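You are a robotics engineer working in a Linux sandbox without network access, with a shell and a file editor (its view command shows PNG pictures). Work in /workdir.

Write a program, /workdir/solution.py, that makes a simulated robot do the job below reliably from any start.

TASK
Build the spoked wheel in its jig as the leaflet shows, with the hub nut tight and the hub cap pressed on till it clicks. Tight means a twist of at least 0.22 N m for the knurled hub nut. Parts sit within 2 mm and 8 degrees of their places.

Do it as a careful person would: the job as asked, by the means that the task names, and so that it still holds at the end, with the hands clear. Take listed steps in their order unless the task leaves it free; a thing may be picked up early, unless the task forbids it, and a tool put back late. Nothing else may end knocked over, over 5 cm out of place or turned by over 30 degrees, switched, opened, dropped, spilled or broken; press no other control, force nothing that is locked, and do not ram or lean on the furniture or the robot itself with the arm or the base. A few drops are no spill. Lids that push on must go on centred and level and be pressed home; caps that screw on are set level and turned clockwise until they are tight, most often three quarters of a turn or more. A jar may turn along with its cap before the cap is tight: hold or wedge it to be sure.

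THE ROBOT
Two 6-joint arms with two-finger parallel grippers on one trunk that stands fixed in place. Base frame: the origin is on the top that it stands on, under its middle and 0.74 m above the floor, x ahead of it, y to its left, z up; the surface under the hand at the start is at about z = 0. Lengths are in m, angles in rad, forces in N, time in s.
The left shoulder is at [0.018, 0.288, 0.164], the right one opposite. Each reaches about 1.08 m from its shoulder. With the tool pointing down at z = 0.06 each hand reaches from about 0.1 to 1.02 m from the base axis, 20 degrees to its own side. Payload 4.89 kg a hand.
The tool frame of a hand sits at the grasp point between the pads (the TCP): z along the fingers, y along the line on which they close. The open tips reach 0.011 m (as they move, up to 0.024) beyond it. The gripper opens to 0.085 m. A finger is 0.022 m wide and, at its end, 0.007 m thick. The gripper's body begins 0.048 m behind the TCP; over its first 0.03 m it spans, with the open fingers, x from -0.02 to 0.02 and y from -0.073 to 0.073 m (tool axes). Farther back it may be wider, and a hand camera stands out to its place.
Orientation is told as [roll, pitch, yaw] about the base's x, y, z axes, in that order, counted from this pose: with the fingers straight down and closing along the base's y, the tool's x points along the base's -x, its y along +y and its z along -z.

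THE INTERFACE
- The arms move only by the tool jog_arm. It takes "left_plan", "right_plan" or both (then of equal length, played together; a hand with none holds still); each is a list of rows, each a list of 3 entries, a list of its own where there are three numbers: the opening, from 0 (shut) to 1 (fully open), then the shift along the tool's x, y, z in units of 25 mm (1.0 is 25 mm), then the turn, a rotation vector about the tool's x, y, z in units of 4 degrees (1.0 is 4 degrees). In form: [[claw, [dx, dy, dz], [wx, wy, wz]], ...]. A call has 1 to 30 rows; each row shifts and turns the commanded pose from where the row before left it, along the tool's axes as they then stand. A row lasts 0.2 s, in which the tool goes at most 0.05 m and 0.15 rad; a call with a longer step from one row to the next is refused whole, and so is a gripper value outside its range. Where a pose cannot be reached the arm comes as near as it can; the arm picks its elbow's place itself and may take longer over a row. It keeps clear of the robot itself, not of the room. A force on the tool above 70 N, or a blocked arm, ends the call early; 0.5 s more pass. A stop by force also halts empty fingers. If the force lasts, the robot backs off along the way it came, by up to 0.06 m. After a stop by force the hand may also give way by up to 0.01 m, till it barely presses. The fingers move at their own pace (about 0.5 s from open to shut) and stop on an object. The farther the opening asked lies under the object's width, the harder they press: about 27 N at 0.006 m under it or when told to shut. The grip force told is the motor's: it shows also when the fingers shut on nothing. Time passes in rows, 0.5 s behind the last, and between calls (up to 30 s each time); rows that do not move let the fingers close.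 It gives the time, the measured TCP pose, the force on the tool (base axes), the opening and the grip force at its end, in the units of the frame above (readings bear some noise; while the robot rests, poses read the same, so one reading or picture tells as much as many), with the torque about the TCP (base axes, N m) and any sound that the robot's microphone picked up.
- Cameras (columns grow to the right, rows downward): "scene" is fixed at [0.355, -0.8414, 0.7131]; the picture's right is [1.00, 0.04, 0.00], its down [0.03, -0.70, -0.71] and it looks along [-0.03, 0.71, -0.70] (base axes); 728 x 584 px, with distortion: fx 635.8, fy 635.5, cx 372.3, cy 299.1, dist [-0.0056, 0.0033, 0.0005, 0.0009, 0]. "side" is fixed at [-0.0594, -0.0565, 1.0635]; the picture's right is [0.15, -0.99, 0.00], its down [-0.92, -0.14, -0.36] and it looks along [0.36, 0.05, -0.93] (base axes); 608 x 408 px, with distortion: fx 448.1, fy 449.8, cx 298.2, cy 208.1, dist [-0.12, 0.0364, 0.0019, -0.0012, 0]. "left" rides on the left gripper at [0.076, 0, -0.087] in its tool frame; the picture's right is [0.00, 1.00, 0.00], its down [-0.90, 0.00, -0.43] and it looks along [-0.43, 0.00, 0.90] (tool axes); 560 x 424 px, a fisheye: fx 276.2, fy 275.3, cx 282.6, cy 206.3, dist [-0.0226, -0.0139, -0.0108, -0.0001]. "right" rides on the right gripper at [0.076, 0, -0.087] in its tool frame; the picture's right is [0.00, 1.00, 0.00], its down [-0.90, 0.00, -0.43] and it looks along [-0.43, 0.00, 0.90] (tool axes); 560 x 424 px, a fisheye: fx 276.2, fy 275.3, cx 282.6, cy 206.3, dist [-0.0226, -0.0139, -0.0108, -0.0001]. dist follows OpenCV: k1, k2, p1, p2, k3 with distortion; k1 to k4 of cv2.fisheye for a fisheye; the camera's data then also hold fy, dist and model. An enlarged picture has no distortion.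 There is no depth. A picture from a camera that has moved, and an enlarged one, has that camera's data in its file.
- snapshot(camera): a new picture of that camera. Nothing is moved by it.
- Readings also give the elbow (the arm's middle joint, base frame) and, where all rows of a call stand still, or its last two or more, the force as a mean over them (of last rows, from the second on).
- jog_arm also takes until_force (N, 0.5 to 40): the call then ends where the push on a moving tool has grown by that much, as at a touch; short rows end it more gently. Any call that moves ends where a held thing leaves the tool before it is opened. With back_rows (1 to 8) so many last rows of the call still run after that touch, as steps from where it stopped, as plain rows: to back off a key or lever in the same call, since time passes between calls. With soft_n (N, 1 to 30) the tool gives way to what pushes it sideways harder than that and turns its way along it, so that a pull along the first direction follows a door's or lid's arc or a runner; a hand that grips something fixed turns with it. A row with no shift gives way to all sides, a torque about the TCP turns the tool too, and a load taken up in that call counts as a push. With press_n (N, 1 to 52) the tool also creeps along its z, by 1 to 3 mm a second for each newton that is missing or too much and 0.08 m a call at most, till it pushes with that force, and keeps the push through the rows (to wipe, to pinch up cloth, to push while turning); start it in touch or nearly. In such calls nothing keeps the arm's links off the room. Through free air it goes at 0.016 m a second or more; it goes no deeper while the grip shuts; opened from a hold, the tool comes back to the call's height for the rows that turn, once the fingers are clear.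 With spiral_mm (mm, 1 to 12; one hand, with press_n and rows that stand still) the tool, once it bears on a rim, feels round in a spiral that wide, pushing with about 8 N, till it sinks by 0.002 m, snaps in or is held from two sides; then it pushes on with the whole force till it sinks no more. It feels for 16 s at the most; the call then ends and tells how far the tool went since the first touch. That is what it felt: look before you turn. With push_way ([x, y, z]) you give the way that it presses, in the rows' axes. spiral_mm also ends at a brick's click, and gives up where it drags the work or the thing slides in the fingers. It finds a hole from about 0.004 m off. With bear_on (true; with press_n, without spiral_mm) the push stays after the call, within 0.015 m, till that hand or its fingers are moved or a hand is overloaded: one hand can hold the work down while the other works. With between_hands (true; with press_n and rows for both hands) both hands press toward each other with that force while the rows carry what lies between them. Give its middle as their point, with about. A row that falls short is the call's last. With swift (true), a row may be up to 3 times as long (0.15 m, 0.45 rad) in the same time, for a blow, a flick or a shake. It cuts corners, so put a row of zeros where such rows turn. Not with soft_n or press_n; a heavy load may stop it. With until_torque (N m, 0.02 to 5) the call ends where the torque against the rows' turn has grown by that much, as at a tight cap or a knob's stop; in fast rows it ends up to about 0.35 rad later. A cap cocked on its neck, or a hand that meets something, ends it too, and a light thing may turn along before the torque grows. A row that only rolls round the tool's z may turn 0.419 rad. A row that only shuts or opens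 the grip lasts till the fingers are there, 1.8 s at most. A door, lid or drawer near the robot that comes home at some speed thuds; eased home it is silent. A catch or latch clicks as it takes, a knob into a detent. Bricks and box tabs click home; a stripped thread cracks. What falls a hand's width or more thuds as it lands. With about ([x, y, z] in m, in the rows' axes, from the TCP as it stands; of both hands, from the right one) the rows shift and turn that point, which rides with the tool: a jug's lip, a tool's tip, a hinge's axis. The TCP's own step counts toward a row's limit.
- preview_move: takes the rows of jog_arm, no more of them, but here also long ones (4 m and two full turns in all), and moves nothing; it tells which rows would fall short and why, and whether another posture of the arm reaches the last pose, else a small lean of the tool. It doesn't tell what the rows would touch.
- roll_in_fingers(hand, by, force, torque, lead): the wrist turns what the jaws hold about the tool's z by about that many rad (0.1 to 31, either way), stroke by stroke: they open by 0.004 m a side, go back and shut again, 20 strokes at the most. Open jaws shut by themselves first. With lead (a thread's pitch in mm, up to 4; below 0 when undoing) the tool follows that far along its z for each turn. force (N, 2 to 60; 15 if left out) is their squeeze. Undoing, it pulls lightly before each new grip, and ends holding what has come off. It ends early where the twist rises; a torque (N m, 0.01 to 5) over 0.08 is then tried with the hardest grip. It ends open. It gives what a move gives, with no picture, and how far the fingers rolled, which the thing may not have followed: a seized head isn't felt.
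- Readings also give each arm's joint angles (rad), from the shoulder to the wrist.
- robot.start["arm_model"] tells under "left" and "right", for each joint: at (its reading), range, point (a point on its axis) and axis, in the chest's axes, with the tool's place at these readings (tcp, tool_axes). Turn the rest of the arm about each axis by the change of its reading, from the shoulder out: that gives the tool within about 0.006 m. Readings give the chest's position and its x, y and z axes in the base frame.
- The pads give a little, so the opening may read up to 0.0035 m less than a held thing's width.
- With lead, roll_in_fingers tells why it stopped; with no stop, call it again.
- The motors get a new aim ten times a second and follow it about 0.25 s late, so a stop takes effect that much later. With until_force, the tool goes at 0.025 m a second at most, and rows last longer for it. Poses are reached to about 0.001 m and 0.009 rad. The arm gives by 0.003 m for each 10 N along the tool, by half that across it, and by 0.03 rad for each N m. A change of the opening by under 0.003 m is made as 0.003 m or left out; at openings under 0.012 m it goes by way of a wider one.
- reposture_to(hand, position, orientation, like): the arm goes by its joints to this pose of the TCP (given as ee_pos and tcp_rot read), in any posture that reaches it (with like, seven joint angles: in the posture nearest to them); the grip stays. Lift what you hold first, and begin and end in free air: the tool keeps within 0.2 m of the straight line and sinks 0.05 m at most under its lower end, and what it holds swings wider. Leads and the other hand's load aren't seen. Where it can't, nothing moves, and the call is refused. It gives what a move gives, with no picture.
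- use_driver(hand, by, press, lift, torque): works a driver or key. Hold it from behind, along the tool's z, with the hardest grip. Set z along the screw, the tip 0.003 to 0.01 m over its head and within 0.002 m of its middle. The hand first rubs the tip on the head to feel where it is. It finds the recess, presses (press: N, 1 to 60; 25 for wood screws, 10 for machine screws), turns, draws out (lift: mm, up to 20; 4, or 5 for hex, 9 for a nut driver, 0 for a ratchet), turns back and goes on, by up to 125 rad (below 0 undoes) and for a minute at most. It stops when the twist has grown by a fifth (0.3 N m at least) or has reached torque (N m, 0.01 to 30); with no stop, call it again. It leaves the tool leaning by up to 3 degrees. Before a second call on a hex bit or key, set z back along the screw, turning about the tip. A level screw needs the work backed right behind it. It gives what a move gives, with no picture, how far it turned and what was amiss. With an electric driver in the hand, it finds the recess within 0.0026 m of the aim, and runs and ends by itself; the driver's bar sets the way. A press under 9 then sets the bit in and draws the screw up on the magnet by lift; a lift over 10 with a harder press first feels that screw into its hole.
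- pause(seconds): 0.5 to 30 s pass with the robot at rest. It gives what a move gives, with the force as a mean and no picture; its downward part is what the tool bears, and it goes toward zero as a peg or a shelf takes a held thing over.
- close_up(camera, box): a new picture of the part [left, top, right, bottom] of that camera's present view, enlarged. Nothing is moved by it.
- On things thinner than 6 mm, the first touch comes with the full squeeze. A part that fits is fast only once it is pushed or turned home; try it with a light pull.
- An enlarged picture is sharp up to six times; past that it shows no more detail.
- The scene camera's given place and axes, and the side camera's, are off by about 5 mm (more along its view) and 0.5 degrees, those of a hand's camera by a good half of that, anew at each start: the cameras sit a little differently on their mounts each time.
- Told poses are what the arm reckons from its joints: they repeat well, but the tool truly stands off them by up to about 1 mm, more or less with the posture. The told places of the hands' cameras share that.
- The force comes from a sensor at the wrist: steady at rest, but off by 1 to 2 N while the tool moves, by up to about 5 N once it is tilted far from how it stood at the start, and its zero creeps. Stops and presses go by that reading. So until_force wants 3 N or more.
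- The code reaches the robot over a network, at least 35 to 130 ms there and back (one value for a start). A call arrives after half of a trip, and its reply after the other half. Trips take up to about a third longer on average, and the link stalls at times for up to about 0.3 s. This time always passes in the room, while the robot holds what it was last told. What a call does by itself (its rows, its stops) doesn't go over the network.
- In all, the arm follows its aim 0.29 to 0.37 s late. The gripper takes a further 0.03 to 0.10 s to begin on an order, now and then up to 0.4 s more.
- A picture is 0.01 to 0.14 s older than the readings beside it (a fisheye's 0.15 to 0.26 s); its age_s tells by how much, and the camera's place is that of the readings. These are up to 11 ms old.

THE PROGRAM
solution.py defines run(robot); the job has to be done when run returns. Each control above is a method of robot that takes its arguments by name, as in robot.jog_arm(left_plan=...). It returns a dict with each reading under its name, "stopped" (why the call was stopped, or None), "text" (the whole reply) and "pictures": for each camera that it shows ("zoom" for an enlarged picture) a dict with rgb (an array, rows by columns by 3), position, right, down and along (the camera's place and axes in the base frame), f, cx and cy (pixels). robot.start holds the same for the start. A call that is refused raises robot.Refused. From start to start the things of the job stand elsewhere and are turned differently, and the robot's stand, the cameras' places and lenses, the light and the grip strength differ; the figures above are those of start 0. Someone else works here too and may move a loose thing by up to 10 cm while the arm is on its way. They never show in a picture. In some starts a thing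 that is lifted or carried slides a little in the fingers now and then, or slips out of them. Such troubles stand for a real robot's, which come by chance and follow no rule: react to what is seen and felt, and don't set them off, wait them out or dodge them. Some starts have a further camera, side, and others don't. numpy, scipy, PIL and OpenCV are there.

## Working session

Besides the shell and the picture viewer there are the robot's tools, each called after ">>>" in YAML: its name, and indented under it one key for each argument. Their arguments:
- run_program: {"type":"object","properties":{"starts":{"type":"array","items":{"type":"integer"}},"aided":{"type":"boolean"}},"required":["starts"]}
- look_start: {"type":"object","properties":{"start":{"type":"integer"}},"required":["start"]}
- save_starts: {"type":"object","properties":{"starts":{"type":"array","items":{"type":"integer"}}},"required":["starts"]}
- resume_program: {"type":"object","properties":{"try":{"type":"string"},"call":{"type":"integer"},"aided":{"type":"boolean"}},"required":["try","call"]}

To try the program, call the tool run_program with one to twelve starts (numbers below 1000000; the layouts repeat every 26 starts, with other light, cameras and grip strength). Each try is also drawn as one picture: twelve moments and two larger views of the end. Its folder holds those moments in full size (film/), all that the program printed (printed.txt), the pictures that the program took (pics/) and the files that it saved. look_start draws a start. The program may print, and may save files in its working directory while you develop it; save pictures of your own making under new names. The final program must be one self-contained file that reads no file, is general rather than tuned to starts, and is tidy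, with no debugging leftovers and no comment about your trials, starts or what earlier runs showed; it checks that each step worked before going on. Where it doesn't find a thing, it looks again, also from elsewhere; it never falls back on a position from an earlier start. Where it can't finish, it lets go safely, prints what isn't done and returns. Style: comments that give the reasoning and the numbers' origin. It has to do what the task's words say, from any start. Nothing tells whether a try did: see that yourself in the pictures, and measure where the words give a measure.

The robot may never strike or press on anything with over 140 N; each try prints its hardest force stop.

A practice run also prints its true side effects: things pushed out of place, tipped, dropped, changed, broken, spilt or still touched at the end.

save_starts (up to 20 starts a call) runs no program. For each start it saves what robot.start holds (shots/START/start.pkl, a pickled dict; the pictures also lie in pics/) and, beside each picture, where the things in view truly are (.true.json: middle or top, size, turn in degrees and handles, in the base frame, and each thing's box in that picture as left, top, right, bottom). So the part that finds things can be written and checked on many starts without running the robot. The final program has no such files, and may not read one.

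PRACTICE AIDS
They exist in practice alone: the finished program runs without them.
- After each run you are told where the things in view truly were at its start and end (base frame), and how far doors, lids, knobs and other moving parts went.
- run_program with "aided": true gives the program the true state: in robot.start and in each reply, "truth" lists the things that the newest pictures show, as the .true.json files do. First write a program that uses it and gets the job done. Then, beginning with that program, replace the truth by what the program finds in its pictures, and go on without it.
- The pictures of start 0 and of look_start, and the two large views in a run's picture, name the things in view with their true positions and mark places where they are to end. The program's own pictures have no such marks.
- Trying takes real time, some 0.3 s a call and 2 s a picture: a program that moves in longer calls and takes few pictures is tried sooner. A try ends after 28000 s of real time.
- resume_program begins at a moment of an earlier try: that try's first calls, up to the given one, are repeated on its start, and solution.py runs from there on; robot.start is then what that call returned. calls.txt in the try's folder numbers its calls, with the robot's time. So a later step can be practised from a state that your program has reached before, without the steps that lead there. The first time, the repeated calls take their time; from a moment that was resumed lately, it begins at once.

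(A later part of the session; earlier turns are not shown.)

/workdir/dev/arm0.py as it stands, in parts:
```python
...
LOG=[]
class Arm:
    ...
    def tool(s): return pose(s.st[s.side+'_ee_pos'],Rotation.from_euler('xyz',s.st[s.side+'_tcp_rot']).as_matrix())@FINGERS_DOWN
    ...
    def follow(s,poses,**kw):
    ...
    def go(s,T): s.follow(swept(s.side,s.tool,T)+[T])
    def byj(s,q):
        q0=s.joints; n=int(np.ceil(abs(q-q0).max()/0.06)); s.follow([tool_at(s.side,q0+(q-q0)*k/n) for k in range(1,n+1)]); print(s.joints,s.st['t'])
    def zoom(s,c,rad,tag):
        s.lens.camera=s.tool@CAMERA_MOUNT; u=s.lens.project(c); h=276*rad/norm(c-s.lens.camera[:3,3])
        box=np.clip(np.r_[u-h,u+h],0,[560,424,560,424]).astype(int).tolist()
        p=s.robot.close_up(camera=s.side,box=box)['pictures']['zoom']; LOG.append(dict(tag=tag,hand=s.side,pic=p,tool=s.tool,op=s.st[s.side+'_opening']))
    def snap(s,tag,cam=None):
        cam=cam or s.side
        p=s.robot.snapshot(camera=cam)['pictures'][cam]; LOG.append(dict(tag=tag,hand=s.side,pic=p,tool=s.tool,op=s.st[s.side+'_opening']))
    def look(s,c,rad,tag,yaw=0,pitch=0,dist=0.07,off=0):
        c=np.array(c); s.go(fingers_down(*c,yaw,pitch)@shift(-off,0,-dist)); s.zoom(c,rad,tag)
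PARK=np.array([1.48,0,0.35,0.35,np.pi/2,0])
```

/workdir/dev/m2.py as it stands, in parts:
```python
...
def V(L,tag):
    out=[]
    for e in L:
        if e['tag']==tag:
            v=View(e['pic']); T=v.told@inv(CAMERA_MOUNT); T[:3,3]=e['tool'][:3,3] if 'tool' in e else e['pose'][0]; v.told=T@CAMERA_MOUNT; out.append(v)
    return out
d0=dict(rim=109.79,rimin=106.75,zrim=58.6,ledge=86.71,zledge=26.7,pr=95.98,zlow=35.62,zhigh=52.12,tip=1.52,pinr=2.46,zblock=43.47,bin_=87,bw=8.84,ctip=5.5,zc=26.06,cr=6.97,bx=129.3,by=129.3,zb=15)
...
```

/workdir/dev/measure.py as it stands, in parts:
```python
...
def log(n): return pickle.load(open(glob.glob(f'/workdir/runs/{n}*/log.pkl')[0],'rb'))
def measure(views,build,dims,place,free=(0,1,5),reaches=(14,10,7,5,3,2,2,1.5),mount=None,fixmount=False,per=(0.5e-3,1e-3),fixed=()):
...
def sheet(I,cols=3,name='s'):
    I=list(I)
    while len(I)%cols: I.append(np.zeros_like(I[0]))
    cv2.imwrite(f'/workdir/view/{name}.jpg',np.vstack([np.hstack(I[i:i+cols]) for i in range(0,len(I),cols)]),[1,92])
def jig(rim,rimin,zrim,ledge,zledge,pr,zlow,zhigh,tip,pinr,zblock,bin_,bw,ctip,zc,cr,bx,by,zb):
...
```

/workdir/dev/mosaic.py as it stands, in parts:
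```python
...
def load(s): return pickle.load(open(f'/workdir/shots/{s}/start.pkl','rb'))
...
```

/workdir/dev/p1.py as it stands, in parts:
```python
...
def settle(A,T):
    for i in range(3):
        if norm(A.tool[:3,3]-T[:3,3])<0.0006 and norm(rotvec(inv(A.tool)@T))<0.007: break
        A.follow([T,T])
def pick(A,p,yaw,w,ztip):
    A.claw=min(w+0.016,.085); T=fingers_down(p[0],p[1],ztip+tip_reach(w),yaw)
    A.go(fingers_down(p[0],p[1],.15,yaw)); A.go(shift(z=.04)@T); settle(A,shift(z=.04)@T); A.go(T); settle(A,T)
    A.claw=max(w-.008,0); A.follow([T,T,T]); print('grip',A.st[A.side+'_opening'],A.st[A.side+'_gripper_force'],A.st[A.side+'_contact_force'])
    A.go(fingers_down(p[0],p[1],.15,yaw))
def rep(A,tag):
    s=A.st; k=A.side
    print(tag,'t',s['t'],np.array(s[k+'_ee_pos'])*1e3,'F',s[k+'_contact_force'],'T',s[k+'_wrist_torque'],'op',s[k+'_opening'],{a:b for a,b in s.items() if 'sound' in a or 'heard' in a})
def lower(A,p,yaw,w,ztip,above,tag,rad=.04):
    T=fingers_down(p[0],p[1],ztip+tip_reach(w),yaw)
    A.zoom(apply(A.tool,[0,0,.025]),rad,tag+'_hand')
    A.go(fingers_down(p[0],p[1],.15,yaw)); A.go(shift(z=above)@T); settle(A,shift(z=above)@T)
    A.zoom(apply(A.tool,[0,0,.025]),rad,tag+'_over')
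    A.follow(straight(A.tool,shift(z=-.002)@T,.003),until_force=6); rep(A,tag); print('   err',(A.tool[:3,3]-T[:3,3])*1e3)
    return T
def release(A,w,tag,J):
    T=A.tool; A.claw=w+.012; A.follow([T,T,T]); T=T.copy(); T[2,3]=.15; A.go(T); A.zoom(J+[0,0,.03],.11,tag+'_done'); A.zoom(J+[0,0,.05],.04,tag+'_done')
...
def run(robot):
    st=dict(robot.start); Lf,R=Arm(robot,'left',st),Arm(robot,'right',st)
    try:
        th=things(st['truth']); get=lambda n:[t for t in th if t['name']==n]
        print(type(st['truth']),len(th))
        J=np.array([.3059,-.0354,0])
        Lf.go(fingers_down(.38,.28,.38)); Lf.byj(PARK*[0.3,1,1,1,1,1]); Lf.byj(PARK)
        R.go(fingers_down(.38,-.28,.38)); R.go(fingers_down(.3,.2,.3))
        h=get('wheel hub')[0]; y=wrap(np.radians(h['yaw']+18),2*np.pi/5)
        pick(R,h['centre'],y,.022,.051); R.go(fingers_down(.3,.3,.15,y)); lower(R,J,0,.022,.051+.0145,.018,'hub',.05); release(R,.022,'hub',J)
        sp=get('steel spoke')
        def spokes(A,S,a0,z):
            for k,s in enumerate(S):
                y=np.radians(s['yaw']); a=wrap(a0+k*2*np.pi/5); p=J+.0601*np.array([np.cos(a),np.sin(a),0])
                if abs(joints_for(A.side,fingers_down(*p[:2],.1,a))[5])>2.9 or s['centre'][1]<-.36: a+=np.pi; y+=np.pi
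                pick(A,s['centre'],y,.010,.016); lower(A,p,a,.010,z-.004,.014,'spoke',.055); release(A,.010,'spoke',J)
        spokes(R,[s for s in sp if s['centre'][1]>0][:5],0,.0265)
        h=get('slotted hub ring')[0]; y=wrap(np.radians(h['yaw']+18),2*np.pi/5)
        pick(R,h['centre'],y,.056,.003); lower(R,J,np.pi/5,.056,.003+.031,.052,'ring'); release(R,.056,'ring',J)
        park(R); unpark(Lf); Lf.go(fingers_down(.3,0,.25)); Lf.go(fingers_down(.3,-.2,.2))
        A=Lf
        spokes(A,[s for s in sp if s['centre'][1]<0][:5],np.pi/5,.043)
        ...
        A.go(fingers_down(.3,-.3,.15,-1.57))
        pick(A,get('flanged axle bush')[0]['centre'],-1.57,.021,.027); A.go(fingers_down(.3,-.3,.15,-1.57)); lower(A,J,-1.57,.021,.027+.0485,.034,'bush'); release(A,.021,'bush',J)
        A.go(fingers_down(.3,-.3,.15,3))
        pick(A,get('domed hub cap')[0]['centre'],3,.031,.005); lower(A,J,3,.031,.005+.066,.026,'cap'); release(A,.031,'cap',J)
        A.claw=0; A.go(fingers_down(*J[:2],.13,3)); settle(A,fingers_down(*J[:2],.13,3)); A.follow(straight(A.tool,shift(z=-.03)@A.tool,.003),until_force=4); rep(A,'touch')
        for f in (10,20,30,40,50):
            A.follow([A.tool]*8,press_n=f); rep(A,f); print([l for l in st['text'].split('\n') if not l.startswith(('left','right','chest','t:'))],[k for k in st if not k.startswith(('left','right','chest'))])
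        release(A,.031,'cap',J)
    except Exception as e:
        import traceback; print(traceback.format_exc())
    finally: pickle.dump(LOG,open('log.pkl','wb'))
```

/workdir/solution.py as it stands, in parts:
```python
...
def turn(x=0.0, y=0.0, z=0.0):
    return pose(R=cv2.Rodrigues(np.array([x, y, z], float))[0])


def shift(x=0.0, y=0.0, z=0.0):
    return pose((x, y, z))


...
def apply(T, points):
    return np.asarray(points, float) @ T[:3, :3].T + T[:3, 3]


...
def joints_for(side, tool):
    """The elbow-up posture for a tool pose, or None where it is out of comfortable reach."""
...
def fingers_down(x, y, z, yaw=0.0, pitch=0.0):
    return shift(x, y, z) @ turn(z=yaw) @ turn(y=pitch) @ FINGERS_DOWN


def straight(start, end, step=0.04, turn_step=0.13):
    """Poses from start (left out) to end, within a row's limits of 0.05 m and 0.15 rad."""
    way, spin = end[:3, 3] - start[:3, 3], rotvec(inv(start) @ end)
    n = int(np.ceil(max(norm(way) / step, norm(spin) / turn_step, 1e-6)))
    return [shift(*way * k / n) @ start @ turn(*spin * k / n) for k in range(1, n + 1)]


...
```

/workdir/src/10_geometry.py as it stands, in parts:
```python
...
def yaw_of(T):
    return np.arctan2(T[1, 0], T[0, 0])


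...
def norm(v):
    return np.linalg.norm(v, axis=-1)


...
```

View /workdir/view/s.jpg

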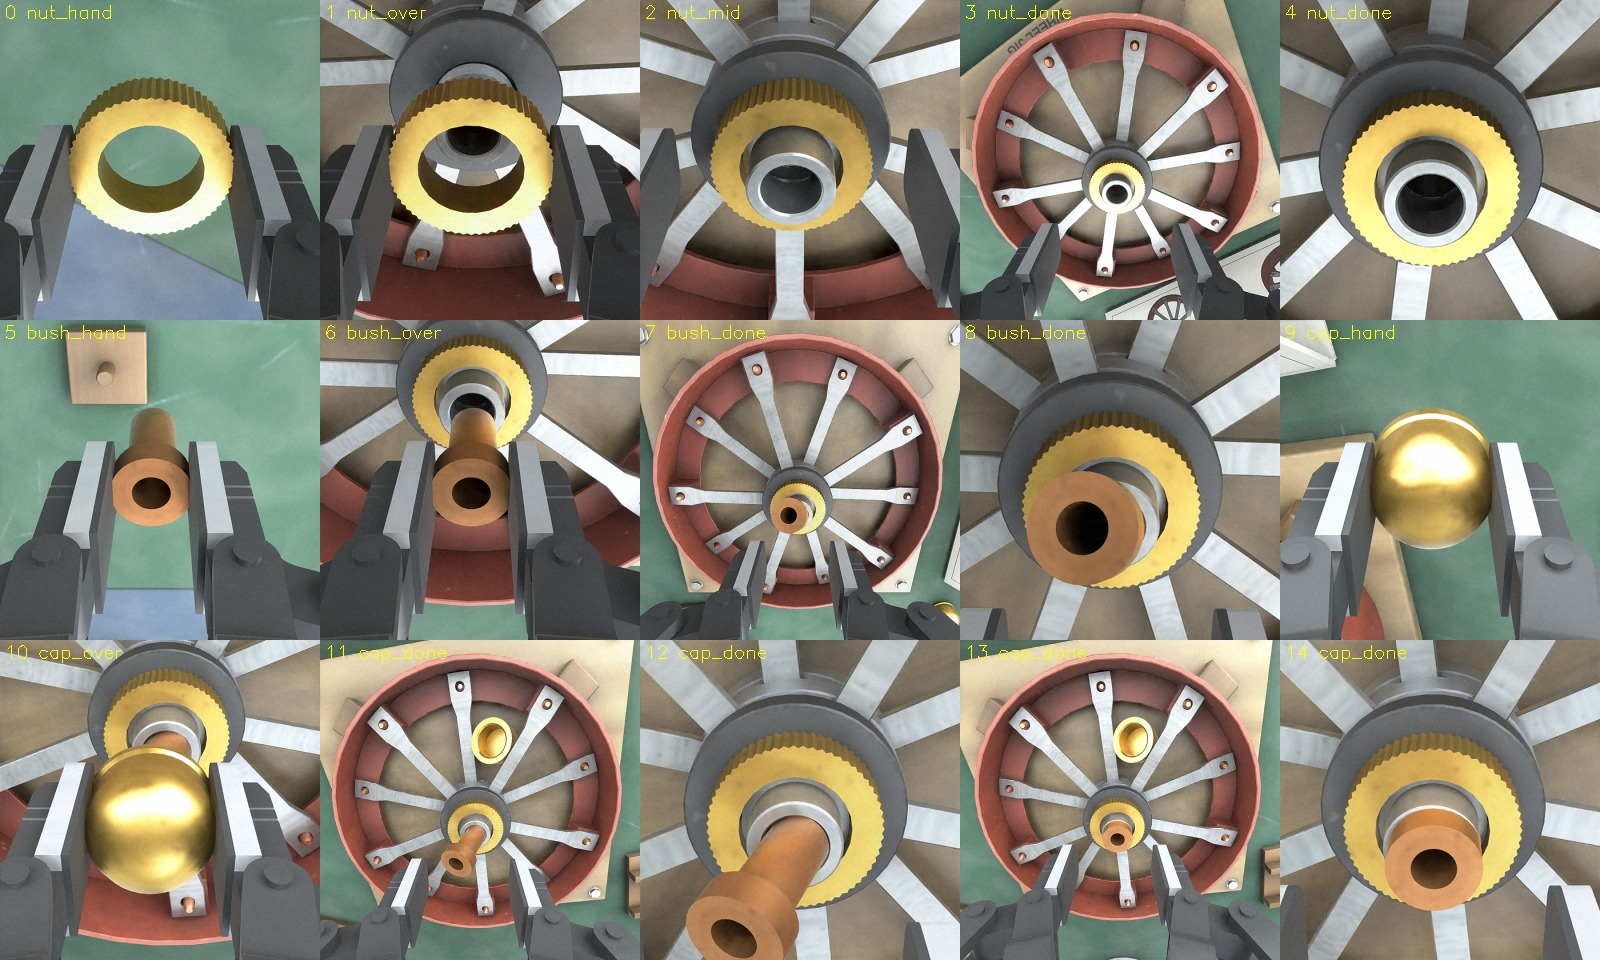

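```bash
cd /workdir && python3 - <<'EOF'
s=open('dev/p1.py').read()
i=s.index("        sp=get('steel spoke')"); j=s.index("    except Exception")
s=s[:i]+'''        A=R
        def txt(): print([l for l in st['text'].split('\\n') if not l.startswith(('left','right','chest','t:'))])
        A.go(fingers_down(.38,-.3,.15,-1.57))
        pick(A,get('flanged axle bush')[0]['centre'],-1.57,.021,.029); A.go(fingers_down(.38,-.3,.15,-1.57)); T=lower(A,J+[0,.0008,0],-1.57,.021,.029+.0485,.034,'bush')
        A.follow([A.tool]*5,press_n=10,spiral_mm=2); rep(A,'spiral'); txt(); A.zoom(apply(A.tool,[0,0,.025]),.04,'b')
        for f in (10,20):
            A.follow([A.tool]*8,press_n=f); rep(A,f); txt()
        A.zoom(apply(A.tool,[0,0,.025]),.04,'b')
        release(A,.021,'bush',J)
        A.go(fingers_down(.38,-.3,.15,3))
        pick(A,get('domed hub cap')[0]['centre'],3,.031,.005); lower(A,J,3,.031,.005+.066,.026,'cap')
        for f in (5,10):
            A.follow([A.tool]*8,press_n=f); rep(A,f); txt()
        A.zoom(apply(A.tool,[0,0,.025]),.04,'b')
        release(A,.031,'cap',J)
        A.claw=0; A.go(fingers_down(*J[:2],.13,3)); settle(A,fingers_down(*J[:2],.13,3)); A.follow(straight(A.tool,shift(z=-.03)@A.tool,.003),until_force=4); rep(A,'touch')
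        for f in (10,15,20,25,30,40,50):
            A.follow([A.tool]*8,press_n=f); rep(A,f); txt()
        release(A,.031,'cap',J)
        for yaw,pitch in ((3,-.5),(1.57,-.7),(0,-.7)): A.look(J+[0,0,.075],.03,'capside',yaw,pitch,.08)
'''+s[j:]
open('dev/p4.py','w').write(s)
EOF
cat src/[1-4]0*.py dev/arm0.py dev/p4.py > solution.py; python3 -c "import solution"
```

```text
(no output)
```

>>> run_program:
  starts: [6]
  aided: true

```text
start 6: the program ran to its end; ended at 155 s after 101 calls; force stops 0; side effects: none; picture: runs/016_start6/film.png
truly, at the start (base frame, m): wheel hub middle [0.437, 0.33, 0.031], turned -10.0 degrees; slotted hub ring middle [0.303, 0.384, 0.008], turned -40.0 degrees; hub cover middle [0.366, -0.218, 0.005], turned -155.0 degrees; steel spoke middle [0.185, 0.295, 0.022], turned -25.0 degrees; steel spoke middle [0.169, 0.26, 0.022], turned -25.0 degrees; steel spoke middle [0.153, 0.224, 0.022], turned -24.0 degrees; steel spoke middle [0.137, 0.189, 0.022], turned -23.0 degrees; steel spoke middle [0.121, 0.153, 0.022], turned -24.0 degrees; steel spoke middle [0.184, -0.21, 0.022], turned 8.0 degrees; steel spoke middle [0.188, -0.249, 0.022], turned 6.0 degrees; steel spoke middle [0.193, -0.288, 0.022], turned 5.0 degrees; steel spoke middle [0.197, -0.326, 0.022], turned 6.0 degrees; steel spoke middle [0.202, -0.365, 0.022], turned 8.0 degrees; flanged axle bush middle [0.464, -0.27, 0.018], turned 20.0 degrees; knurled hub nut middle [0.408, -0.426, 0.006], turned 128.0 degrees; domed hub cap middle [0.489, -0.208, 0.012], turned -111.0 degrees
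truly, at the end (base frame, m): wheel hub middle [0.306, -0.035, 0.046], turned -17.0 degrees; slotted hub ring middle [0.303, 0.384, 0.008], turned -40.0 degrees; hub cover middle [0.366, -0.218, 0.005], turned -155.0 degrees; steel spoke middle [0.185, 0.295, 0.022], turned -25.0 degrees; steel spoke middle [0.169, 0.26, 0.022], turned -25.0 degrees; steel spoke middle [0.153, 0.224, 0.022], turned -24.0 degrees; steel spoke middle [0.137, 0.189, 0.022], turned -23.0 degrees; steel spoke middle [0.121, 0.153, 0.022], turned -24.0 degrees; steel spoke middle [0.184, -0.21, 0.022], turned 8.0 degrees; steel spoke middle [0.188, -0.249, 0.022], turned 6.0 degrees; steel spoke middle [0.193, -0.288, 0.022], turned 5.0 degrees; steel spoke middle [0.197, -0.326, 0.022], turned 6.0 degrees; steel spoke middle [0.202, -0.365, 0.022], turned 8.0 degrees; flanged axle bush middle [0.306, -0.035, 0.067], turned 19.0 degrees; knurled hub nut middle [0.408, -0.426, 0.006], turned 128.0 degrees; domed hub cap middle [0.306, -0.035, 0.081], turned -111.0 degrees
<class 'list'> 16
[ 0.445  0.003  0.347  0.347  1.573 -0.002] 8.2
[ 1.487 -0.005  0.363  0.361  1.578  0.005] 12.5
grip 0.022 35.8 [0.2, -0.3, 2.3]
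STOP stopped in row 7 (right hand): the force on the tool changed by as muc
hub t 40.8 [305.8 -35.4  90.1] F [-0.1, -0.3, -2.6] T [0.04, -0.03, 0.0] op 0.022 {}
   err [-0.1   0.    0.54]
grip 0.0209 35.5 [0.4, -0.4, -0.1]
STOP stopped in row 5 (right hand): the force on the tool changed by as muc
bush t 68.1 [305.7 -34.1 129. ] F [0.1, 0.0, 0.8] T [0.03, -0.07, -0.01] op 0.0209 {}
   err [-0.2   0.5  27.37]
STOP stopped in row 5 (right hand): it sank and bears again, or is held fro
spiral t 73.9 [305.2 -35.3 102.3] F [-0.3, 0.2, 1.3] T [-0.05, -0.07, 0.0] op 0.0209 {}
['the right tool went since the first touch: [-0.0004, -0.001, -0.0267]', 'stopped in row 5 (right hand): it sank and bears again, or is held from two sides; the commanded pose is now the measured one']
10 t 76.2 [305.3 -35.2 102.2] F [-1.9, -1.7, 8.8] T [-0.06, 0.01, 0.01] op 0.0209 {}
[]
20 t 78.5 [305.3 -35.2 101.8] F [-4.1, -3.6, 19.0] T [-0.11, 0.04, 0.01] op 0.0209 {}
[]
ERR [-0.0001 -0.0005  0.0074]
grip 0.0311 35.2 [0.5, 0.0, 0.4]
STOP stopped in row 10 (right hand): the force on the tool changed by as mu
cap t 113.3 [305.8 -35.3  98.7] F [0.1, -0.5, 0.8] T [0.05, -0.01, 0.01] op 0.0311 {}
   err [-0.1     0.1     4.3083]
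5 t 115.6 [306.1 -35.   98.6] F [-0.1, -0.6, 3.2] T [0.02, 0.02, 0.02] op 0.0311 {}
[]
10 t 117.9 [306.  -35.   98.4] F [0.3, -1.0, 10.6] T [-0.02, 0.02, 0.0] op 0.0311 {}
[]
ERR [-0.0003  0.0002  0.0032]
STOP stopped in row 6 (right hand): the force on the tool changed by as muc
touch t 126.7 [306.  -35.1 118. ] F [-0.4, -0.4, 1.8] T [0.03, -0.07, 0.01] op 0.0 {}
10 t 129.0 [306.2 -35.  117.8] F [-1.3, -1.6, 10.4] T [-0.03, -0.02, 0.0] op 0.0 {}
[]
15 t 131.3 [305.7 -35.3 116.7] F [-3.6, -4.1, 14.6] T [-0.06, 0.05, 0.0] op 0.0 {'heard': 'snap'}
['heard: snap']
20 t 133.6 [305.6 -35.3 116.7] F [-3.4, -3.8, 19.2] T [-0.05, 0.11, 0.0] op 0.0 {'heard': 'snap'}
[]
25 t 135.9 [305.7 -35.3 116.7] F [-4.7, -4.9, 24.6] T [-0.07, 0.09, -0.01] op 0.0 {'heard': 'snap'}
[]
30 t 138.2 [305.7 -35.3 116.7] F [-5.6, -6.0, 30.0] T [-0.07, 0.14, -0.01] op 0.0 {'heard': 'snap'}
[]
40 t 140.5 [305.7 -35.3 116.6] F [-7.9, -8.0, 40.1] T [-0.14, 0.18, 0.0] op 0.0 {'heard': 'snap'}
[]
50 t 142.8 [305.7 -35.3 116.6] F [-9.9, -9.8, 50.3] T [-0.18, 0.22, 0.0] op 0.0 {'heard': 'snap'}
[]
ERR [-0.0003 -0.0001  0.0189]
```

```bash
cd /workdir && cat > dev/m3.py <<'EOF'
src=open('dev/m2.py').read(); exec(src.split("L=log('010')")[0])
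m=np.array([2.591,0.509,1.566,-2.216,-1.712,0.419])*1e-3
d0.update(rim=109.9,rimin=106.95,ledge=86.87,pr=96.15,zlow=35.4,zhigh=51.9,bx=129.7,by=129.7,zb=14.5)
def rimonly(**d):
    s=jig(**d); s.edges=s.edges[norm(s.edges[:,0,:2])<.12]; return s
def board(**d):
    s=jig(**d); r=norm(s.edges[:,0,:2]); s.edges=s.edges[r>.1065]; s.limbs=[]; return s
I=[]
for n,tags in (('013',['hub_done','ring_done']),('015',['nut_done','bush_done','cap_done'])):
    L=log(n)
    for t in tags:
        for b in (rimonly,board):
            import io,contextlib
            with contextlib.redirect_stdout(io.StringIO()):
                d,P,_,_,i=measure(V(L,t)[:1],b,d0,shift(.3059,-.0354),reaches=(12,9,6,5,4,3,3,2,2,1.5),fixed=list(d0),mount=m,fixmount=True)
            print(n,t,b.__name__,P[:3,3]*1e3,np.degrees(yaw_of(P)))
            if b is rimonly: I+=i
sheet(I[1:4])
EOF
python3 dev/m3.py; python3 -c "
import pickle;s=pickle.load(open('/workdir/shots/24/start.pkl','rb'));print(s.keys())"; cat shots/*/pics/*.true.json | grep -o '"name": "[^"]*"' | sort | uniq -c
```

```text
013 hub_done rimonly [305.641 -35.383   0.   ] -0.006357772068756021
013 hub_done board [305.772 -35.465   0.   ] -0.05999039542719708
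013 ring_done rimonly [305.749 -35.58    0.   ] 0.02001894017388061
013 ring_done board [305.804 -35.675   0.   ] 0.11038732390637823
015 nut_done rimonly [305.533 -35.562   0.   ] -1.5411612850494107
015 nut_done board [305.664 -35.659   0.   ] 0.019326033171580447
015 bush_done rimonly [305.599 -35.179   0.   ] -1.5433601715930094
015 bush_done board [305.639 -35.352   0.   ] 0.07676857672988445
015 cap_done rimonly [305.788 -35.871   0.   ] -1.5425839670894765
015 cap_done board [305.868 -35.964   0.   ] 0.0046347222332209625
dict_keys(['stopped', 'text', 't', 'left_ee_pos', 'left_tcp_rot', 'left_contact_force', 'left_wrist_torque', 'left_opening', 'left_gripper_force', 'left_joint angles', 'left_elbow', 'right_ee_pos', 'right_tcp_rot', 'right_contact_force', 'right_wrist_torque', 'right_opening', 'right_gripper_force', 'right_joint angles', 'right_elbow', 'chest position', 'chest axes', 'pictures', 'arm_model'])
    164 "name": "domed hub cap"
    156 "name": "flanged axle bush"
    164 "name": "hub cover"
    160 "name": "knurled hub nut"
      8 "name": "leaflet"
      4 "name": "peg board"
    164 "name": "slotted hub ring"
   1640 "name": "steel spoke"
    164 "name": "wheel hub"
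```

View /workdir/view/s.jpg

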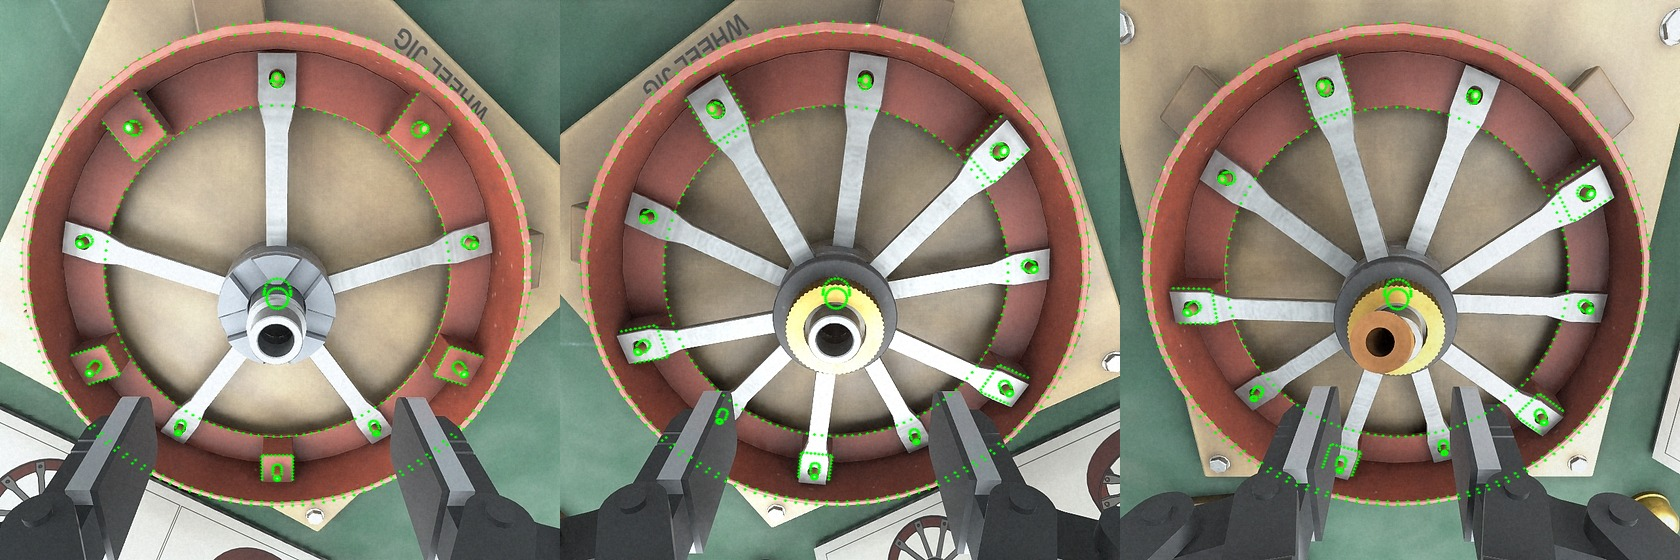

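```bash
cd /workdir && python3 - <<'EOF'
s=open('dev/p1.py').read()
i=s.index("        J=np.array([.3059"); j=s.index("    except Exception")
s=s[:i]+'''        J=np.array([.3059,-.0354,0])
        Lf.go(fingers_down(.45,.35,.38)); A=R
        R.go(fingers_down(.38,-.28,.38)); A.claw=.02; A.go(fingers_down(J[0],J[1]+.1085,.15)); A.look(J,.13,'jig',0,0,.17,.02)
        T=fingers_down(J[0],J[1]+.1085,.05+.024); A.go(shift(z=.03)@T); A.go(T); settle(A,T); A.claw=0; A.follow([T]*4); rep(A,'grip')
        for k in list(range(1,9))+list(range(7,-7,-1)):
            U=shift(*J)@turn(z=-np.radians(k*.7))@shift(*-J)@T; A.follow([U,U]); d=A.tool[:3,3]-J; print(k,round(np.degrees(np.arctan2(d[0],d[1])),2),st['right_contact_force'])
        A.claw=.02; A.follow([A.tool]*3); A.go(shift(z=.05)@A.tool)
        for y in (0,1.57,3,-1.57): A.look(J,.15,'jig',y,0.5,.24,0)
'''+s[j:]
open('dev/p5.py','w').write(s)
EOF
cat src/[1-4]0*.py dev/arm0.py dev/p5.py > solution.py; python3 -c "import solution"
```

```text
(no output)
```

>>> run_program:
  starts: [6,32]
  aided: true

```text
start 6: the program ran to its end; ended at 61 s after 44 calls; force stops 0; side effects: none; picture: runs/017_start6/film.png
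truly, at the start (base frame, m): wheel hub middle [0.437, 0.33, 0.031], turned -10.0 degrees; slotted hub ring middle [0.303, 0.384, 0.008], turned -40.0 degrees; hub cover middle [0.366, -0.218, 0.005], turned -155.0 degrees; steel spoke middle [0.185, 0.295, 0.022], turned -25.0 degrees; steel spoke middle [0.169, 0.26, 0.022], turned -25.0 degrees; steel spoke middle [0.153, 0.224, 0.022], turned -24.0 degrees; steel spoke middle [0.137, 0.189, 0.022], turned -23.0 degrees; steel spoke middle [0.121, 0.153, 0.022], turned -24.0 degrees; steel spoke middle [0.184, -0.21, 0.022], turned 8.0 degrees; steel spoke middle [0.188, -0.249, 0.022], turned 6.0 degrees; steel spoke middle [0.193, -0.288, 0.022], turned 5.0 degrees; steel spoke middle [0.197, -0.326, 0.022], turned 6.0 degrees; steel spoke middle [0.202, -0.365, 0.022], turned 8.0 degrees; flanged axle bush middle [0.464, -0.27, 0.018], turned 20.0 degrees; knurled hub nut middle [0.408, -0.426, 0.006], turned 128.0 degrees; domed hub cap middle [0.489, -0.208, 0.012], turned -111.0 degrees
truly, at the end (base frame, m): wheel hub middle [0.437, 0.33, 0.031], turned -10.0 degrees; slotted hub ring middle [0.303, 0.384, 0.008], turned -40.0 degrees; hub cover middle [0.366, -0.218, 0.005], turned -155.0 degrees; steel spoke middle [0.185, 0.295, 0.022], turned -25.0 degrees; steel spoke middle [0.169, 0.26, 0.022], turned -25.0 degrees; steel spoke middle [0.153, 0.224, 0.022], turned -24.0 degrees; steel spoke middle [0.137, 0.189, 0.022], turned -23.0 degrees; steel spoke middle [0.121, 0.153, 0.022], turned -24.0 degrees; steel spoke middle [0.184, -0.21, 0.022], turned 8.0 degrees; steel spoke middle [0.188, -0.249, 0.022], turned 6.0 degrees; steel spoke middle [0.193, -0.288, 0.022], turned 5.0 degrees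; steel spoke middle [0.197, -0.326, 0.022], turned 6.0 degrees; steel spoke middle [0.202, -0.365, 0.022], turned 8.0 degrees; flanged axle bush middle [0.464, -0.27, 0.018], turned 20.0 degrees; knurled hub nut middle [0.408, -0.426, 0.006], turned 128.0 degrees; domed hub cap middle [0.489, -0.208, 0.012], turned -111.0 degrees
<class 'list'> 16
grip t 14.3 [305.9  73.3  73.7] F [-2.9, -1.6, 0.8] T [0.1, -0.05, 0.06] op 0.0036 {}
1 0.42 [-2.3, -2.0, 0.4]
2 2.01 [-1.8, -1.2, -2.2]
3 2.02 [0.2, -1.2, -2.7]
4 3.0 [-0.6, -1.7, -2.9]
5 3.26 [0.7, -0.4, -3.5]
6 4.37 [-0.1, -0.4, -2.9]
7 4.87 [1.6, 0.2, -3.1]
8 5.35 [0.9, -0.4, -3.3]
7 5.49 [1.0, 0.1, -2.6]
6 3.75 [0.7, -0.2, -3.3]
5 3.49 [1.3, 0.5, -3.0]
4 2.76 [-0.6, 0.3, -3.4]
3 2.11 [-0.6, -1.5, -3.1]
2 1.53 [-0.3, 0.3, -3.3]
1 0.69 [-0.2, 0.2, -3.5]
0 0.05 [-0.3, -0.1, -3.2]
-1 -0.53 [0.0, 1.6, -1.7]
-2 -1.79 [-1.6, 0.5, -3.1]
-3 -1.84 [-0.6, 0.2, -3.1]
-4 -2.96 [-1.3, 1.8, -2.8]
-5 -3.39 [-0.5, 0.4, -3.2]
-6 -4.34 [-1.3, -0.3, -3.0]

start 32: the program ran to its end; ended at 60 s after 44 calls; force stops 0; side effects: none; picture: runs/017_start32/film.png
truly, at the start (base frame, m): wheel hub middle [0.437, 0.33, 0.031], turned -10.0 degrees; slotted hub ring middle [0.303, 0.384, 0.008], turned -40.0 degrees; hub cover middle [0.366, -0.218, 0.005], turned -155.0 degrees; steel spoke middle [0.185, 0.295, 0.022], turned -25.0 degrees; steel spoke middle [0.169, 0.26, 0.022], turned -25.0 degrees; steel spoke middle [0.153, 0.224, 0.022], turned -24.0 degrees; steel spoke middle [0.137, 0.189, 0.022], turned -23.0 degrees; steel spoke middle [0.121, 0.153, 0.022], turned -24.0 degrees; steel spoke middle [0.184, -0.21, 0.022], turned 8.0 degrees; steel spoke middle [0.188, -0.249, 0.022], turned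 6.0 degrees; steel spoke middle [0.193, -0.288, 0.022], turned 5.0 degrees; steel spoke middle [0.197, -0.326, 0.022], turned 6.0 degrees; steel spoke middle [0.202, -0.365, 0.022], turned 8.0 degrees; flanged axle bush middle [0.464, -0.27, 0.018], turned 19.0 degrees; knurled hub nut middle [0.407, -0.426, 0.006], turned 128.0 degrees; domed hub cap middle [0.489, -0.208, 0.012], turned -111.0 degrees
truly, at the end (base frame, m): wheel hub middle [0.437, 0.33, 0.031], turned -10.0 degrees; slotted hub ring middle [0.303, 0.384, 0.008], turned -40.0 degrees; hub cover middle [0.366, -0.218, 0.005], turned -155.0 degrees; steel spoke middle [0.185, 0.295, 0.022], turned -25.0 degrees; steel spoke middle [0.169, 0.26, 0.022], turned -25.0 degrees; steel spoke middle [0.153, 0.224, 0.022], turned -24.0 degrees; steel spoke middle [0.137, 0.189, 0.022], turned -23.0 degrees; steel spoke middle [0.121, 0.153, 0.022], turned -24.0 degrees; steel spoke middle [0.184, -0.21, 0.022], turned 8.0 degrees; steel spoke middle [0.188, -0.249, 0.022], turned 6.0 degrees; steel spoke middle [0.193, -0.288, 0.022], turned 5.0 degrees; steel spoke middle [0.197, -0.326, 0.022], turned 6.0 degrees; steel spoke middle [0.202, -0.365, 0.022], turned 8.0 degrees; flanged axle bush middle [0.464, -0.27, 0.018], turned 19.0 degrees; knurled hub nut middle [0.407, -0.426, 0.006], turned 128.0 degrees; domed hub cap middle [0.489, -0.208, 0.012], turned -111.0 degrees
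<class 'list'> 16
grip t 14.3 [305.6  73.1  74.2] F [-0.4, -0.1, 0.0] T [0.03, -0.04, 0.03] op 0.0036 {}
1 0.69 [-2.0, 0.5, 0.0]
2 1.21 [-2.6, -0.6, 3.6]
3 2.06 [-3.2, -0.4, 3.8]
4 2.96 [-2.3, -0.5, 3.4]
5 3.5 [-1.2, -0.6, 3.2]
6 4.13 [-2.1, -0.4, 3.6]
7 5.13 [-2.9, -0.3, 3.8]
8 5.56 [-1.8, -0.3, 3.2]
7 5.56 [1.5, -3.6, 3.6]
6 4.57 [4.8, -3.1, 2.8]
5 3.69 [4.0, -0.8, 4.4]
4 2.69 [3.9, -0.5, 4.7]
3 2.27 [2.7, -0.6, 5.3]
2 1.43 [5.1, -1.1, 5.3]
1 0.9 [4.1, -1.8, 5.1]
0 -0.26 [4.0, -1.2, 5.5]
-1 -0.63 [4.1, -2.8, 5.2]
-2 -1.32 [3.2, -3.7, 5.9]
-3 -2.06 [4.6, -1.1, 4.8]
-4 -2.8 [5.1, -1.0, 5.0]
-5 -3.7 [4.4, -1.7, 5.2]
-6 -4.12 [4.0, -1.4, 5.2]
```

```bash
cd /workdir && cat > dev/p6.py <<'EOF'
def run(robot):
    st=dict(robot.start); Lf,R=Arm(robot,'left',st),Arm(robot,'right',st)
    try:
        LOG.append(dict(tag='start',pic=robot.start['pictures']['scene'],truth=robot.start.get('truth')))
        for A,sg in((Lf,1),(R,-1)):
            T=A.tool; T[2,3]=.38; A.go(T); A.go(fingers_down(.38,sg*.28,.38))
            if A is Lf: Lf.byj(PARK*[0.3,1,1,1,1,1]); Lf.byj(PARK)
        for x,y,yaw in ((.46,-.32,0),(.33,-.38,-2.9),(.17,-.14,-1.57),(.24,-.04,0),(.2,.25,1.0),(.44,.22,0),(.44,-.05,0)):
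            R.byj(joints_for('right',fingers_down(x,y,.35,yaw))); R.follow([fingers_down(x,y,.35,yaw)])
            p=robot.close_up(camera='right',box=[100,0,460,280])['pictures']['zoom']; LOG.append(dict(tag='survey',hand='right',pic=p,tool=R.tool,op=st['right_opening']))
            if y==-.04: R.snap('wide')
    except Exception as e:
        import traceback; print(traceback.format_exc())
    finally: pickle.dump(LOG,open('log.pkl','wb'))
EOF
sed -i "s/; print(s.joints,s.st\['t'\])//" dev/arm0.py; cat src/[1-4]0*.py dev/arm0.py dev/p6.py > solution.py; python3 -c "
from solution import *
for x,y,yaw in ((.46,-.32,0),(.33,-.38,-2.9),(.17,-.14,-1.57),(.24,-.04,0),(.2,.25,1.0),(.44,.22,0),(.44,-.05,0)): print(joints_for('right',fingers_down(x,y,.35,yaw)))
import pickle,glob
for f in sorted(glob.glob('shots/*/start.pkl'))[:40:3]:
    s=pickle.load(open(f,'rb')); print(f,s['left_ee_pos'],s['right_ee_pos'],s['left_tcp_rot'])
"
```

```text
[-0.086  -0.2418  1.7734  1.5316  1.5708 -0.086 ]
[-0.3661 -0.6164  1.9785  1.3621  1.5708  2.5339]
[ 0.7348 -0.5375  1.947   1.4096  1.5708  2.3048]
[ 0.8041 -0.2211  1.7579  1.5367  1.5708  0.8041]
[1.1678 0.4417 1.0172 1.4589 1.5708 0.1678]
[0.854  0.6265 0.729  1.3556 1.5708 0.854 ]
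[0.5166 0.0499 1.5119 1.5618 1.5708 0.5166]
shots/0/start.pkl [0.547, 0.1258, 0.3043] [0.6256, -0.369, 0.2818] [-0.002, 0.0, 0.0]
shots/100/start.pkl [0.5805, 0.1827, 0.2771] [0.6221, -0.3368, 0.3579] [0.0, -0.001, -0.002]
shots/12/start.pkl [0.5454, 0.1315, 0.2788] [0.604, -0.4161, 0.3401] [0.0, 0.0, 0.0]
shots/14/start.pkl [0.4683, 0.0782, 0.3707] [0.3646, -0.7077, 0.2662] [0.0, 0.0, 0.002]
shots/17/start.pkl [0.5327, 0.2638, 0.3405] [0.611, -0.2114, 0.2883] [0.0, 0.002, 0.0]
shots/2/start.pkl [0.551, 0.1061, 0.2952] [0.5804, -0.4044, 0.278] [0.002, 0.002, 0.0]
shots/23/start.pkl [0.5764, 0.1735, 0.2687] [0.6506, -0.3014, 0.3052] [-0.002, 0.0, 0.004]
shots/26/start.pkl [0.4662, 0.0894, 0.3522] [0.5812, -0.4427, 0.3688] [0.0, 0.0, 0.0]
shots/29/start.pkl [0.5643, 0.1985, 0.2717] [0.5238, -0.1995, 0.2784] [0.0, 0.0, 0.0]
shots/31/start.pkl [0.542, 0.1442, 0.354] [0.4946, -0.2644, 0.2647] [0.0, 0.0, 0.0]
shots/48/start.pkl [0.5381, 0.1571, 0.3599] [0.5083, -0.2383, 0.3608] [0.002, -0.002, 0.0]
shots/50/start.pkl [0.5536, 0.091, 0.3255] [0.5506, -0.4445, 0.2831] [0.0, 0.0, 0.0]
shots/74/start.pkl [0.5158, 0.2218, 0.3717] [0.6225, -0.2492, 0.3248] [0.0, 0.0, -0.002]
shots/8/start.pkl [0.5429, 0.14, 0.2659] [0.6331, -0.385, 0.3252] [-0.002, 0.002, 0.0]
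```

>>> run_program:
  starts: [0,1,23]
  aided: true

```text
start 0: the program ran to its end; ended at 58 s after 31 calls; force stops 0; side effects: none; picture: runs/018_start0/film.png
truly, at the start (base frame, m): wheel hub middle [0.377, 0.173, 0.031], turned -96.0 degrees; slotted hub ring middle [0.611, 0.22, 0.008], turned 10.0 degrees; hub cover middle [0.415, -0.219, 0.005], turned -125.0 degrees; steel spoke middle [0.191, 0.275, 0.022], turned 22.0 degrees; steel spoke middle [0.207, 0.239, 0.022], turned 23.0 degrees; steel spoke middle [0.222, 0.203, 0.022], turned 24.0 degrees; steel spoke middle [0.238, 0.168, 0.022], turned 25.0 degrees; steel spoke middle [0.254, 0.132, 0.022], turned 24.0 degrees; steel spoke middle [0.273, -0.184, 0.022], turned -1.0 degrees; steel spoke middle [0.272, -0.223, 0.022], turned -2.0 degrees; steel spoke middle [0.27, -0.262, 0.022], turned -4.0 degrees; steel spoke middle [0.269, -0.301, 0.022], turned -2.0 degrees; steel spoke middle [0.267, -0.34, 0.022], turned -1.0 degrees; flanged axle bush middle [0.467, -0.079, 0.018], turned 24.0 degrees; knurled hub nut middle [0.198, -0.4, 0.006], turned 85.0 degrees; domed hub cap middle [0.071, -0.286, 0.012], turned -167.0 degrees
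truly, at the end (base frame, m): wheel hub middle [0.377, 0.173, 0.031], turned -96.0 degrees; slotted hub ring middle [0.611, 0.22, 0.008], turned 10.0 degrees; hub cover middle [0.415, -0.219, 0.005], turned -125.0 degrees; steel spoke middle [0.191, 0.275, 0.022], turned 22.0 degrees; steel spoke middle [0.207, 0.239, 0.022], turned 23.0 degrees; steel spoke middle [0.222, 0.203, 0.022], turned 24.0 degrees; steel spoke middle [0.238, 0.168, 0.022], turned 25.0 degrees; steel spoke middle [0.254, 0.132, 0.022], turned 24.0 degrees; steel spoke middle [0.273, -0.184, 0.022], turned -1.0 degrees; steel spoke middle [0.272, -0.223, 0.022], turned -2.0 degrees; steel spoke middle [0.27, -0.262, 0.022], turned -4.0 degrees; steel spoke middle [0.269, -0.301, 0.022], turned -2.0 degrees; steel spoke middle [0.267, -0.34, 0.022], turned -1.0 degrees; flanged axle bush middle [0.467, -0.079, 0.018], turned 24.0 degrees; knurled hub nut middle [0.198, -0.4, 0.006], turned 85.0 degrees; domed hub cap middle [0.071, -0.286, 0.012], turned -167.0 degrees

start 1: the program ran to its end; ended at 57 s after 31 calls; force stops 0; side effects: none; picture: runs/018_start1/film.png
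truly, at the start (base frame, m): wheel hub middle [0.07, 0.201, 0.031], turned -33.0 degrees; slotted hub ring middle [0.402, 0.253, 0.008], turned 67.0 degrees; hub cover middle [0.37, -0.206, 0.005], turned -13.0 degrees; steel spoke middle [0.224, 0.324, 0.022], turned 3.0 degrees; steel spoke middle [0.227, 0.286, 0.022], turned 3.0 degrees; steel spoke middle [0.23, 0.247, 0.022], turned 5.0 degrees; steel spoke middle [0.232, 0.208, 0.022], turned 6.0 degrees; steel spoke middle [0.235, 0.169, 0.022], turned 4.0 degrees; steel spoke middle [0.192, -0.234, 0.022], turned 9.0 degrees; steel spoke middle [0.198, -0.273, 0.022], turned 8.0 degrees; steel spoke middle [0.203, -0.311, 0.022], turned 7.0 degrees; steel spoke middle [0.209, -0.35, 0.022], turned 8.0 degrees; steel spoke middle [0.215, -0.389, 0.022], turned 9.0 degrees; flanged axle bush middle [0.301, -0.481, 0.018], turned 175.0 degrees; knurled hub nut middle [0.499, -0.336, 0.006], turned -139.0 degrees; domed hub cap middle [0.378, -0.406, 0.012], turned 116.0 degrees
truly, at the end (base frame, m): wheel hub middle [0.07, 0.201, 0.031], turned -33.0 degrees; slotted hub ring middle [0.402, 0.253, 0.008], turned 67.0 degrees; hub cover middle [0.37, -0.206, 0.005], turned -13.0 degrees; steel spoke middle [0.224, 0.324, 0.022], turned 3.0 degrees; steel spoke middle [0.227, 0.286, 0.022], turned 3.0 degrees; steel spoke middle [0.23, 0.247, 0.022], turned 5.0 degrees; steel spoke middle [0.232, 0.208, 0.022], turned 6.0 degrees; steel spoke middle [0.235, 0.169, 0.022], turned 4.0 degrees; steel spoke middle [0.192, -0.234, 0.022], turned 9.0 degrees; steel spoke middle [0.198, -0.273, 0.022], turned 8.0 degrees; steel spoke middle [0.203, -0.311, 0.022], turned 7.0 degrees; steel spoke middle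 [0.209, -0.35, 0.022], turned 8.0 degrees; steel spoke middle [0.215, -0.389, 0.022], turned 9.0 degrees; flanged axle bush middle [0.301, -0.481, 0.018], turned 175.0 degrees; knurled hub nut middle [0.499, -0.336, 0.006], turned -139.0 degrees; domed hub cap middle [0.378, -0.406, 0.012], turned 116.0 degrees

start 23: the program ran to its end; ended at 57 s after 31 calls; force stops 0; side effects: none; picture: runs/018_start23/film.png
truly, at the start (base frame, m): wheel hub middle [0.327, 0.371, 0.031], turned 96.0 degrees; slotted hub ring middle [0.508, 0.244, 0.008], turned 98.0 degrees; hub cover middle [0.415, -0.201, 0.005], turned -103.0 degrees; steel spoke middle [0.216, 0.278, 0.022], turned 3.0 degrees; steel spoke middle [0.219, 0.239, 0.022], turned 3.0 degrees; steel spoke middle [0.222, 0.2, 0.022], turned 5.0 degrees; steel spoke middle [0.225, 0.162, 0.022], turned 6.0 degrees; steel spoke middle [0.228, 0.123, 0.022], turned 4.0 degrees; steel spoke middle [0.141, -0.197, 0.022], turned 25.0 degrees; steel spoke middle [0.157, -0.233, 0.022], turned 24.0 degrees; steel spoke middle [0.173, -0.268, 0.022], turned 23.0 degrees; steel spoke middle [0.189, -0.304, 0.022], turned 24.0 degrees; steel spoke middle [0.205, -0.339, 0.022], turned 25.0 degrees; flanged axle bush middle [0.369, -0.196, 0.009], turned 123.0 degrees; knurled hub nut middle [0.382, -0.391, 0.006], turned -138.0 degrees; domed hub cap middle [0.293, -0.432, 0.012], turned -83.0 degrees
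truly, at the end (base frame, m): wheel hub middle [0.327, 0.371, 0.031], turned 96.0 degrees; slotted hub ring middle [0.508, 0.244, 0.008], turned 98.0 degrees; hub cover middle [0.415, -0.201, 0.005], turned -103.0 degrees; steel spoke middle [0.216, 0.278, 0.022], turned 3.0 degrees; steel spoke middle [0.219, 0.239, 0.022], turned 3.0 degrees; steel spoke middle [0.222, 0.2, 0.022], turned 5.0 degrees; steel spoke middle [0.225, 0.162, 0.022], turned 6.0 degrees; steel spoke middle [0.228, 0.123, 0.022], turned 4.0 degrees; steel spoke middle [0.141, -0.197, 0.022], turned 25.0 degrees; steel spoke middle [0.157, -0.233, 0.022], turned 24.0 degrees; steel spoke middle [0.173, -0.268, 0.022], turned 23.0 degrees; steel spoke middle [0.189, -0.304, 0.022], turned 24.0 degrees; steel spoke middle [0.205, -0.339, 0.022], turned 25.0 degrees; flanged axle bush middle [0.369, -0.196, 0.009], turned 123.0 degrees; knurled hub nut middle [0.382, -0.391, 0.006], turned -138.0 degrees; domed hub cap middle [0.293, -0.432, 0.012], turned -83.0 degrees
```

```bash
cd /workdir; cat > dev/sv.py <<'EOF'
import sys,pickle,cv2,numpy as np
R=[]
for d in sys.argv[1:]:
    L=pickle.load(open(f'runs/{d}/log.pkl','rb'))
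    I=[cv2.resize(e['pic']['rgb'][:,:,::-1],(400,311),interpolation=cv2.INTER_AREA) for e in L if e['tag'] in('survey','wide')][:8]
    while len(I)<8: I.append(I[0]*0)
    R+=[np.hstack(I[:4]),np.hstack(I[4:])]; print(L[1]['pic']['rgb'].shape,L[1]['pic']['f'])
cv2.imwrite('view/s.jpg',np.vstack(R),[1,90])
EOF
python3 dev/sv.py 018_start0 018_start23
```

```text
(560, 560, 3) 242.8
(560, 560, 3) 242.8
```

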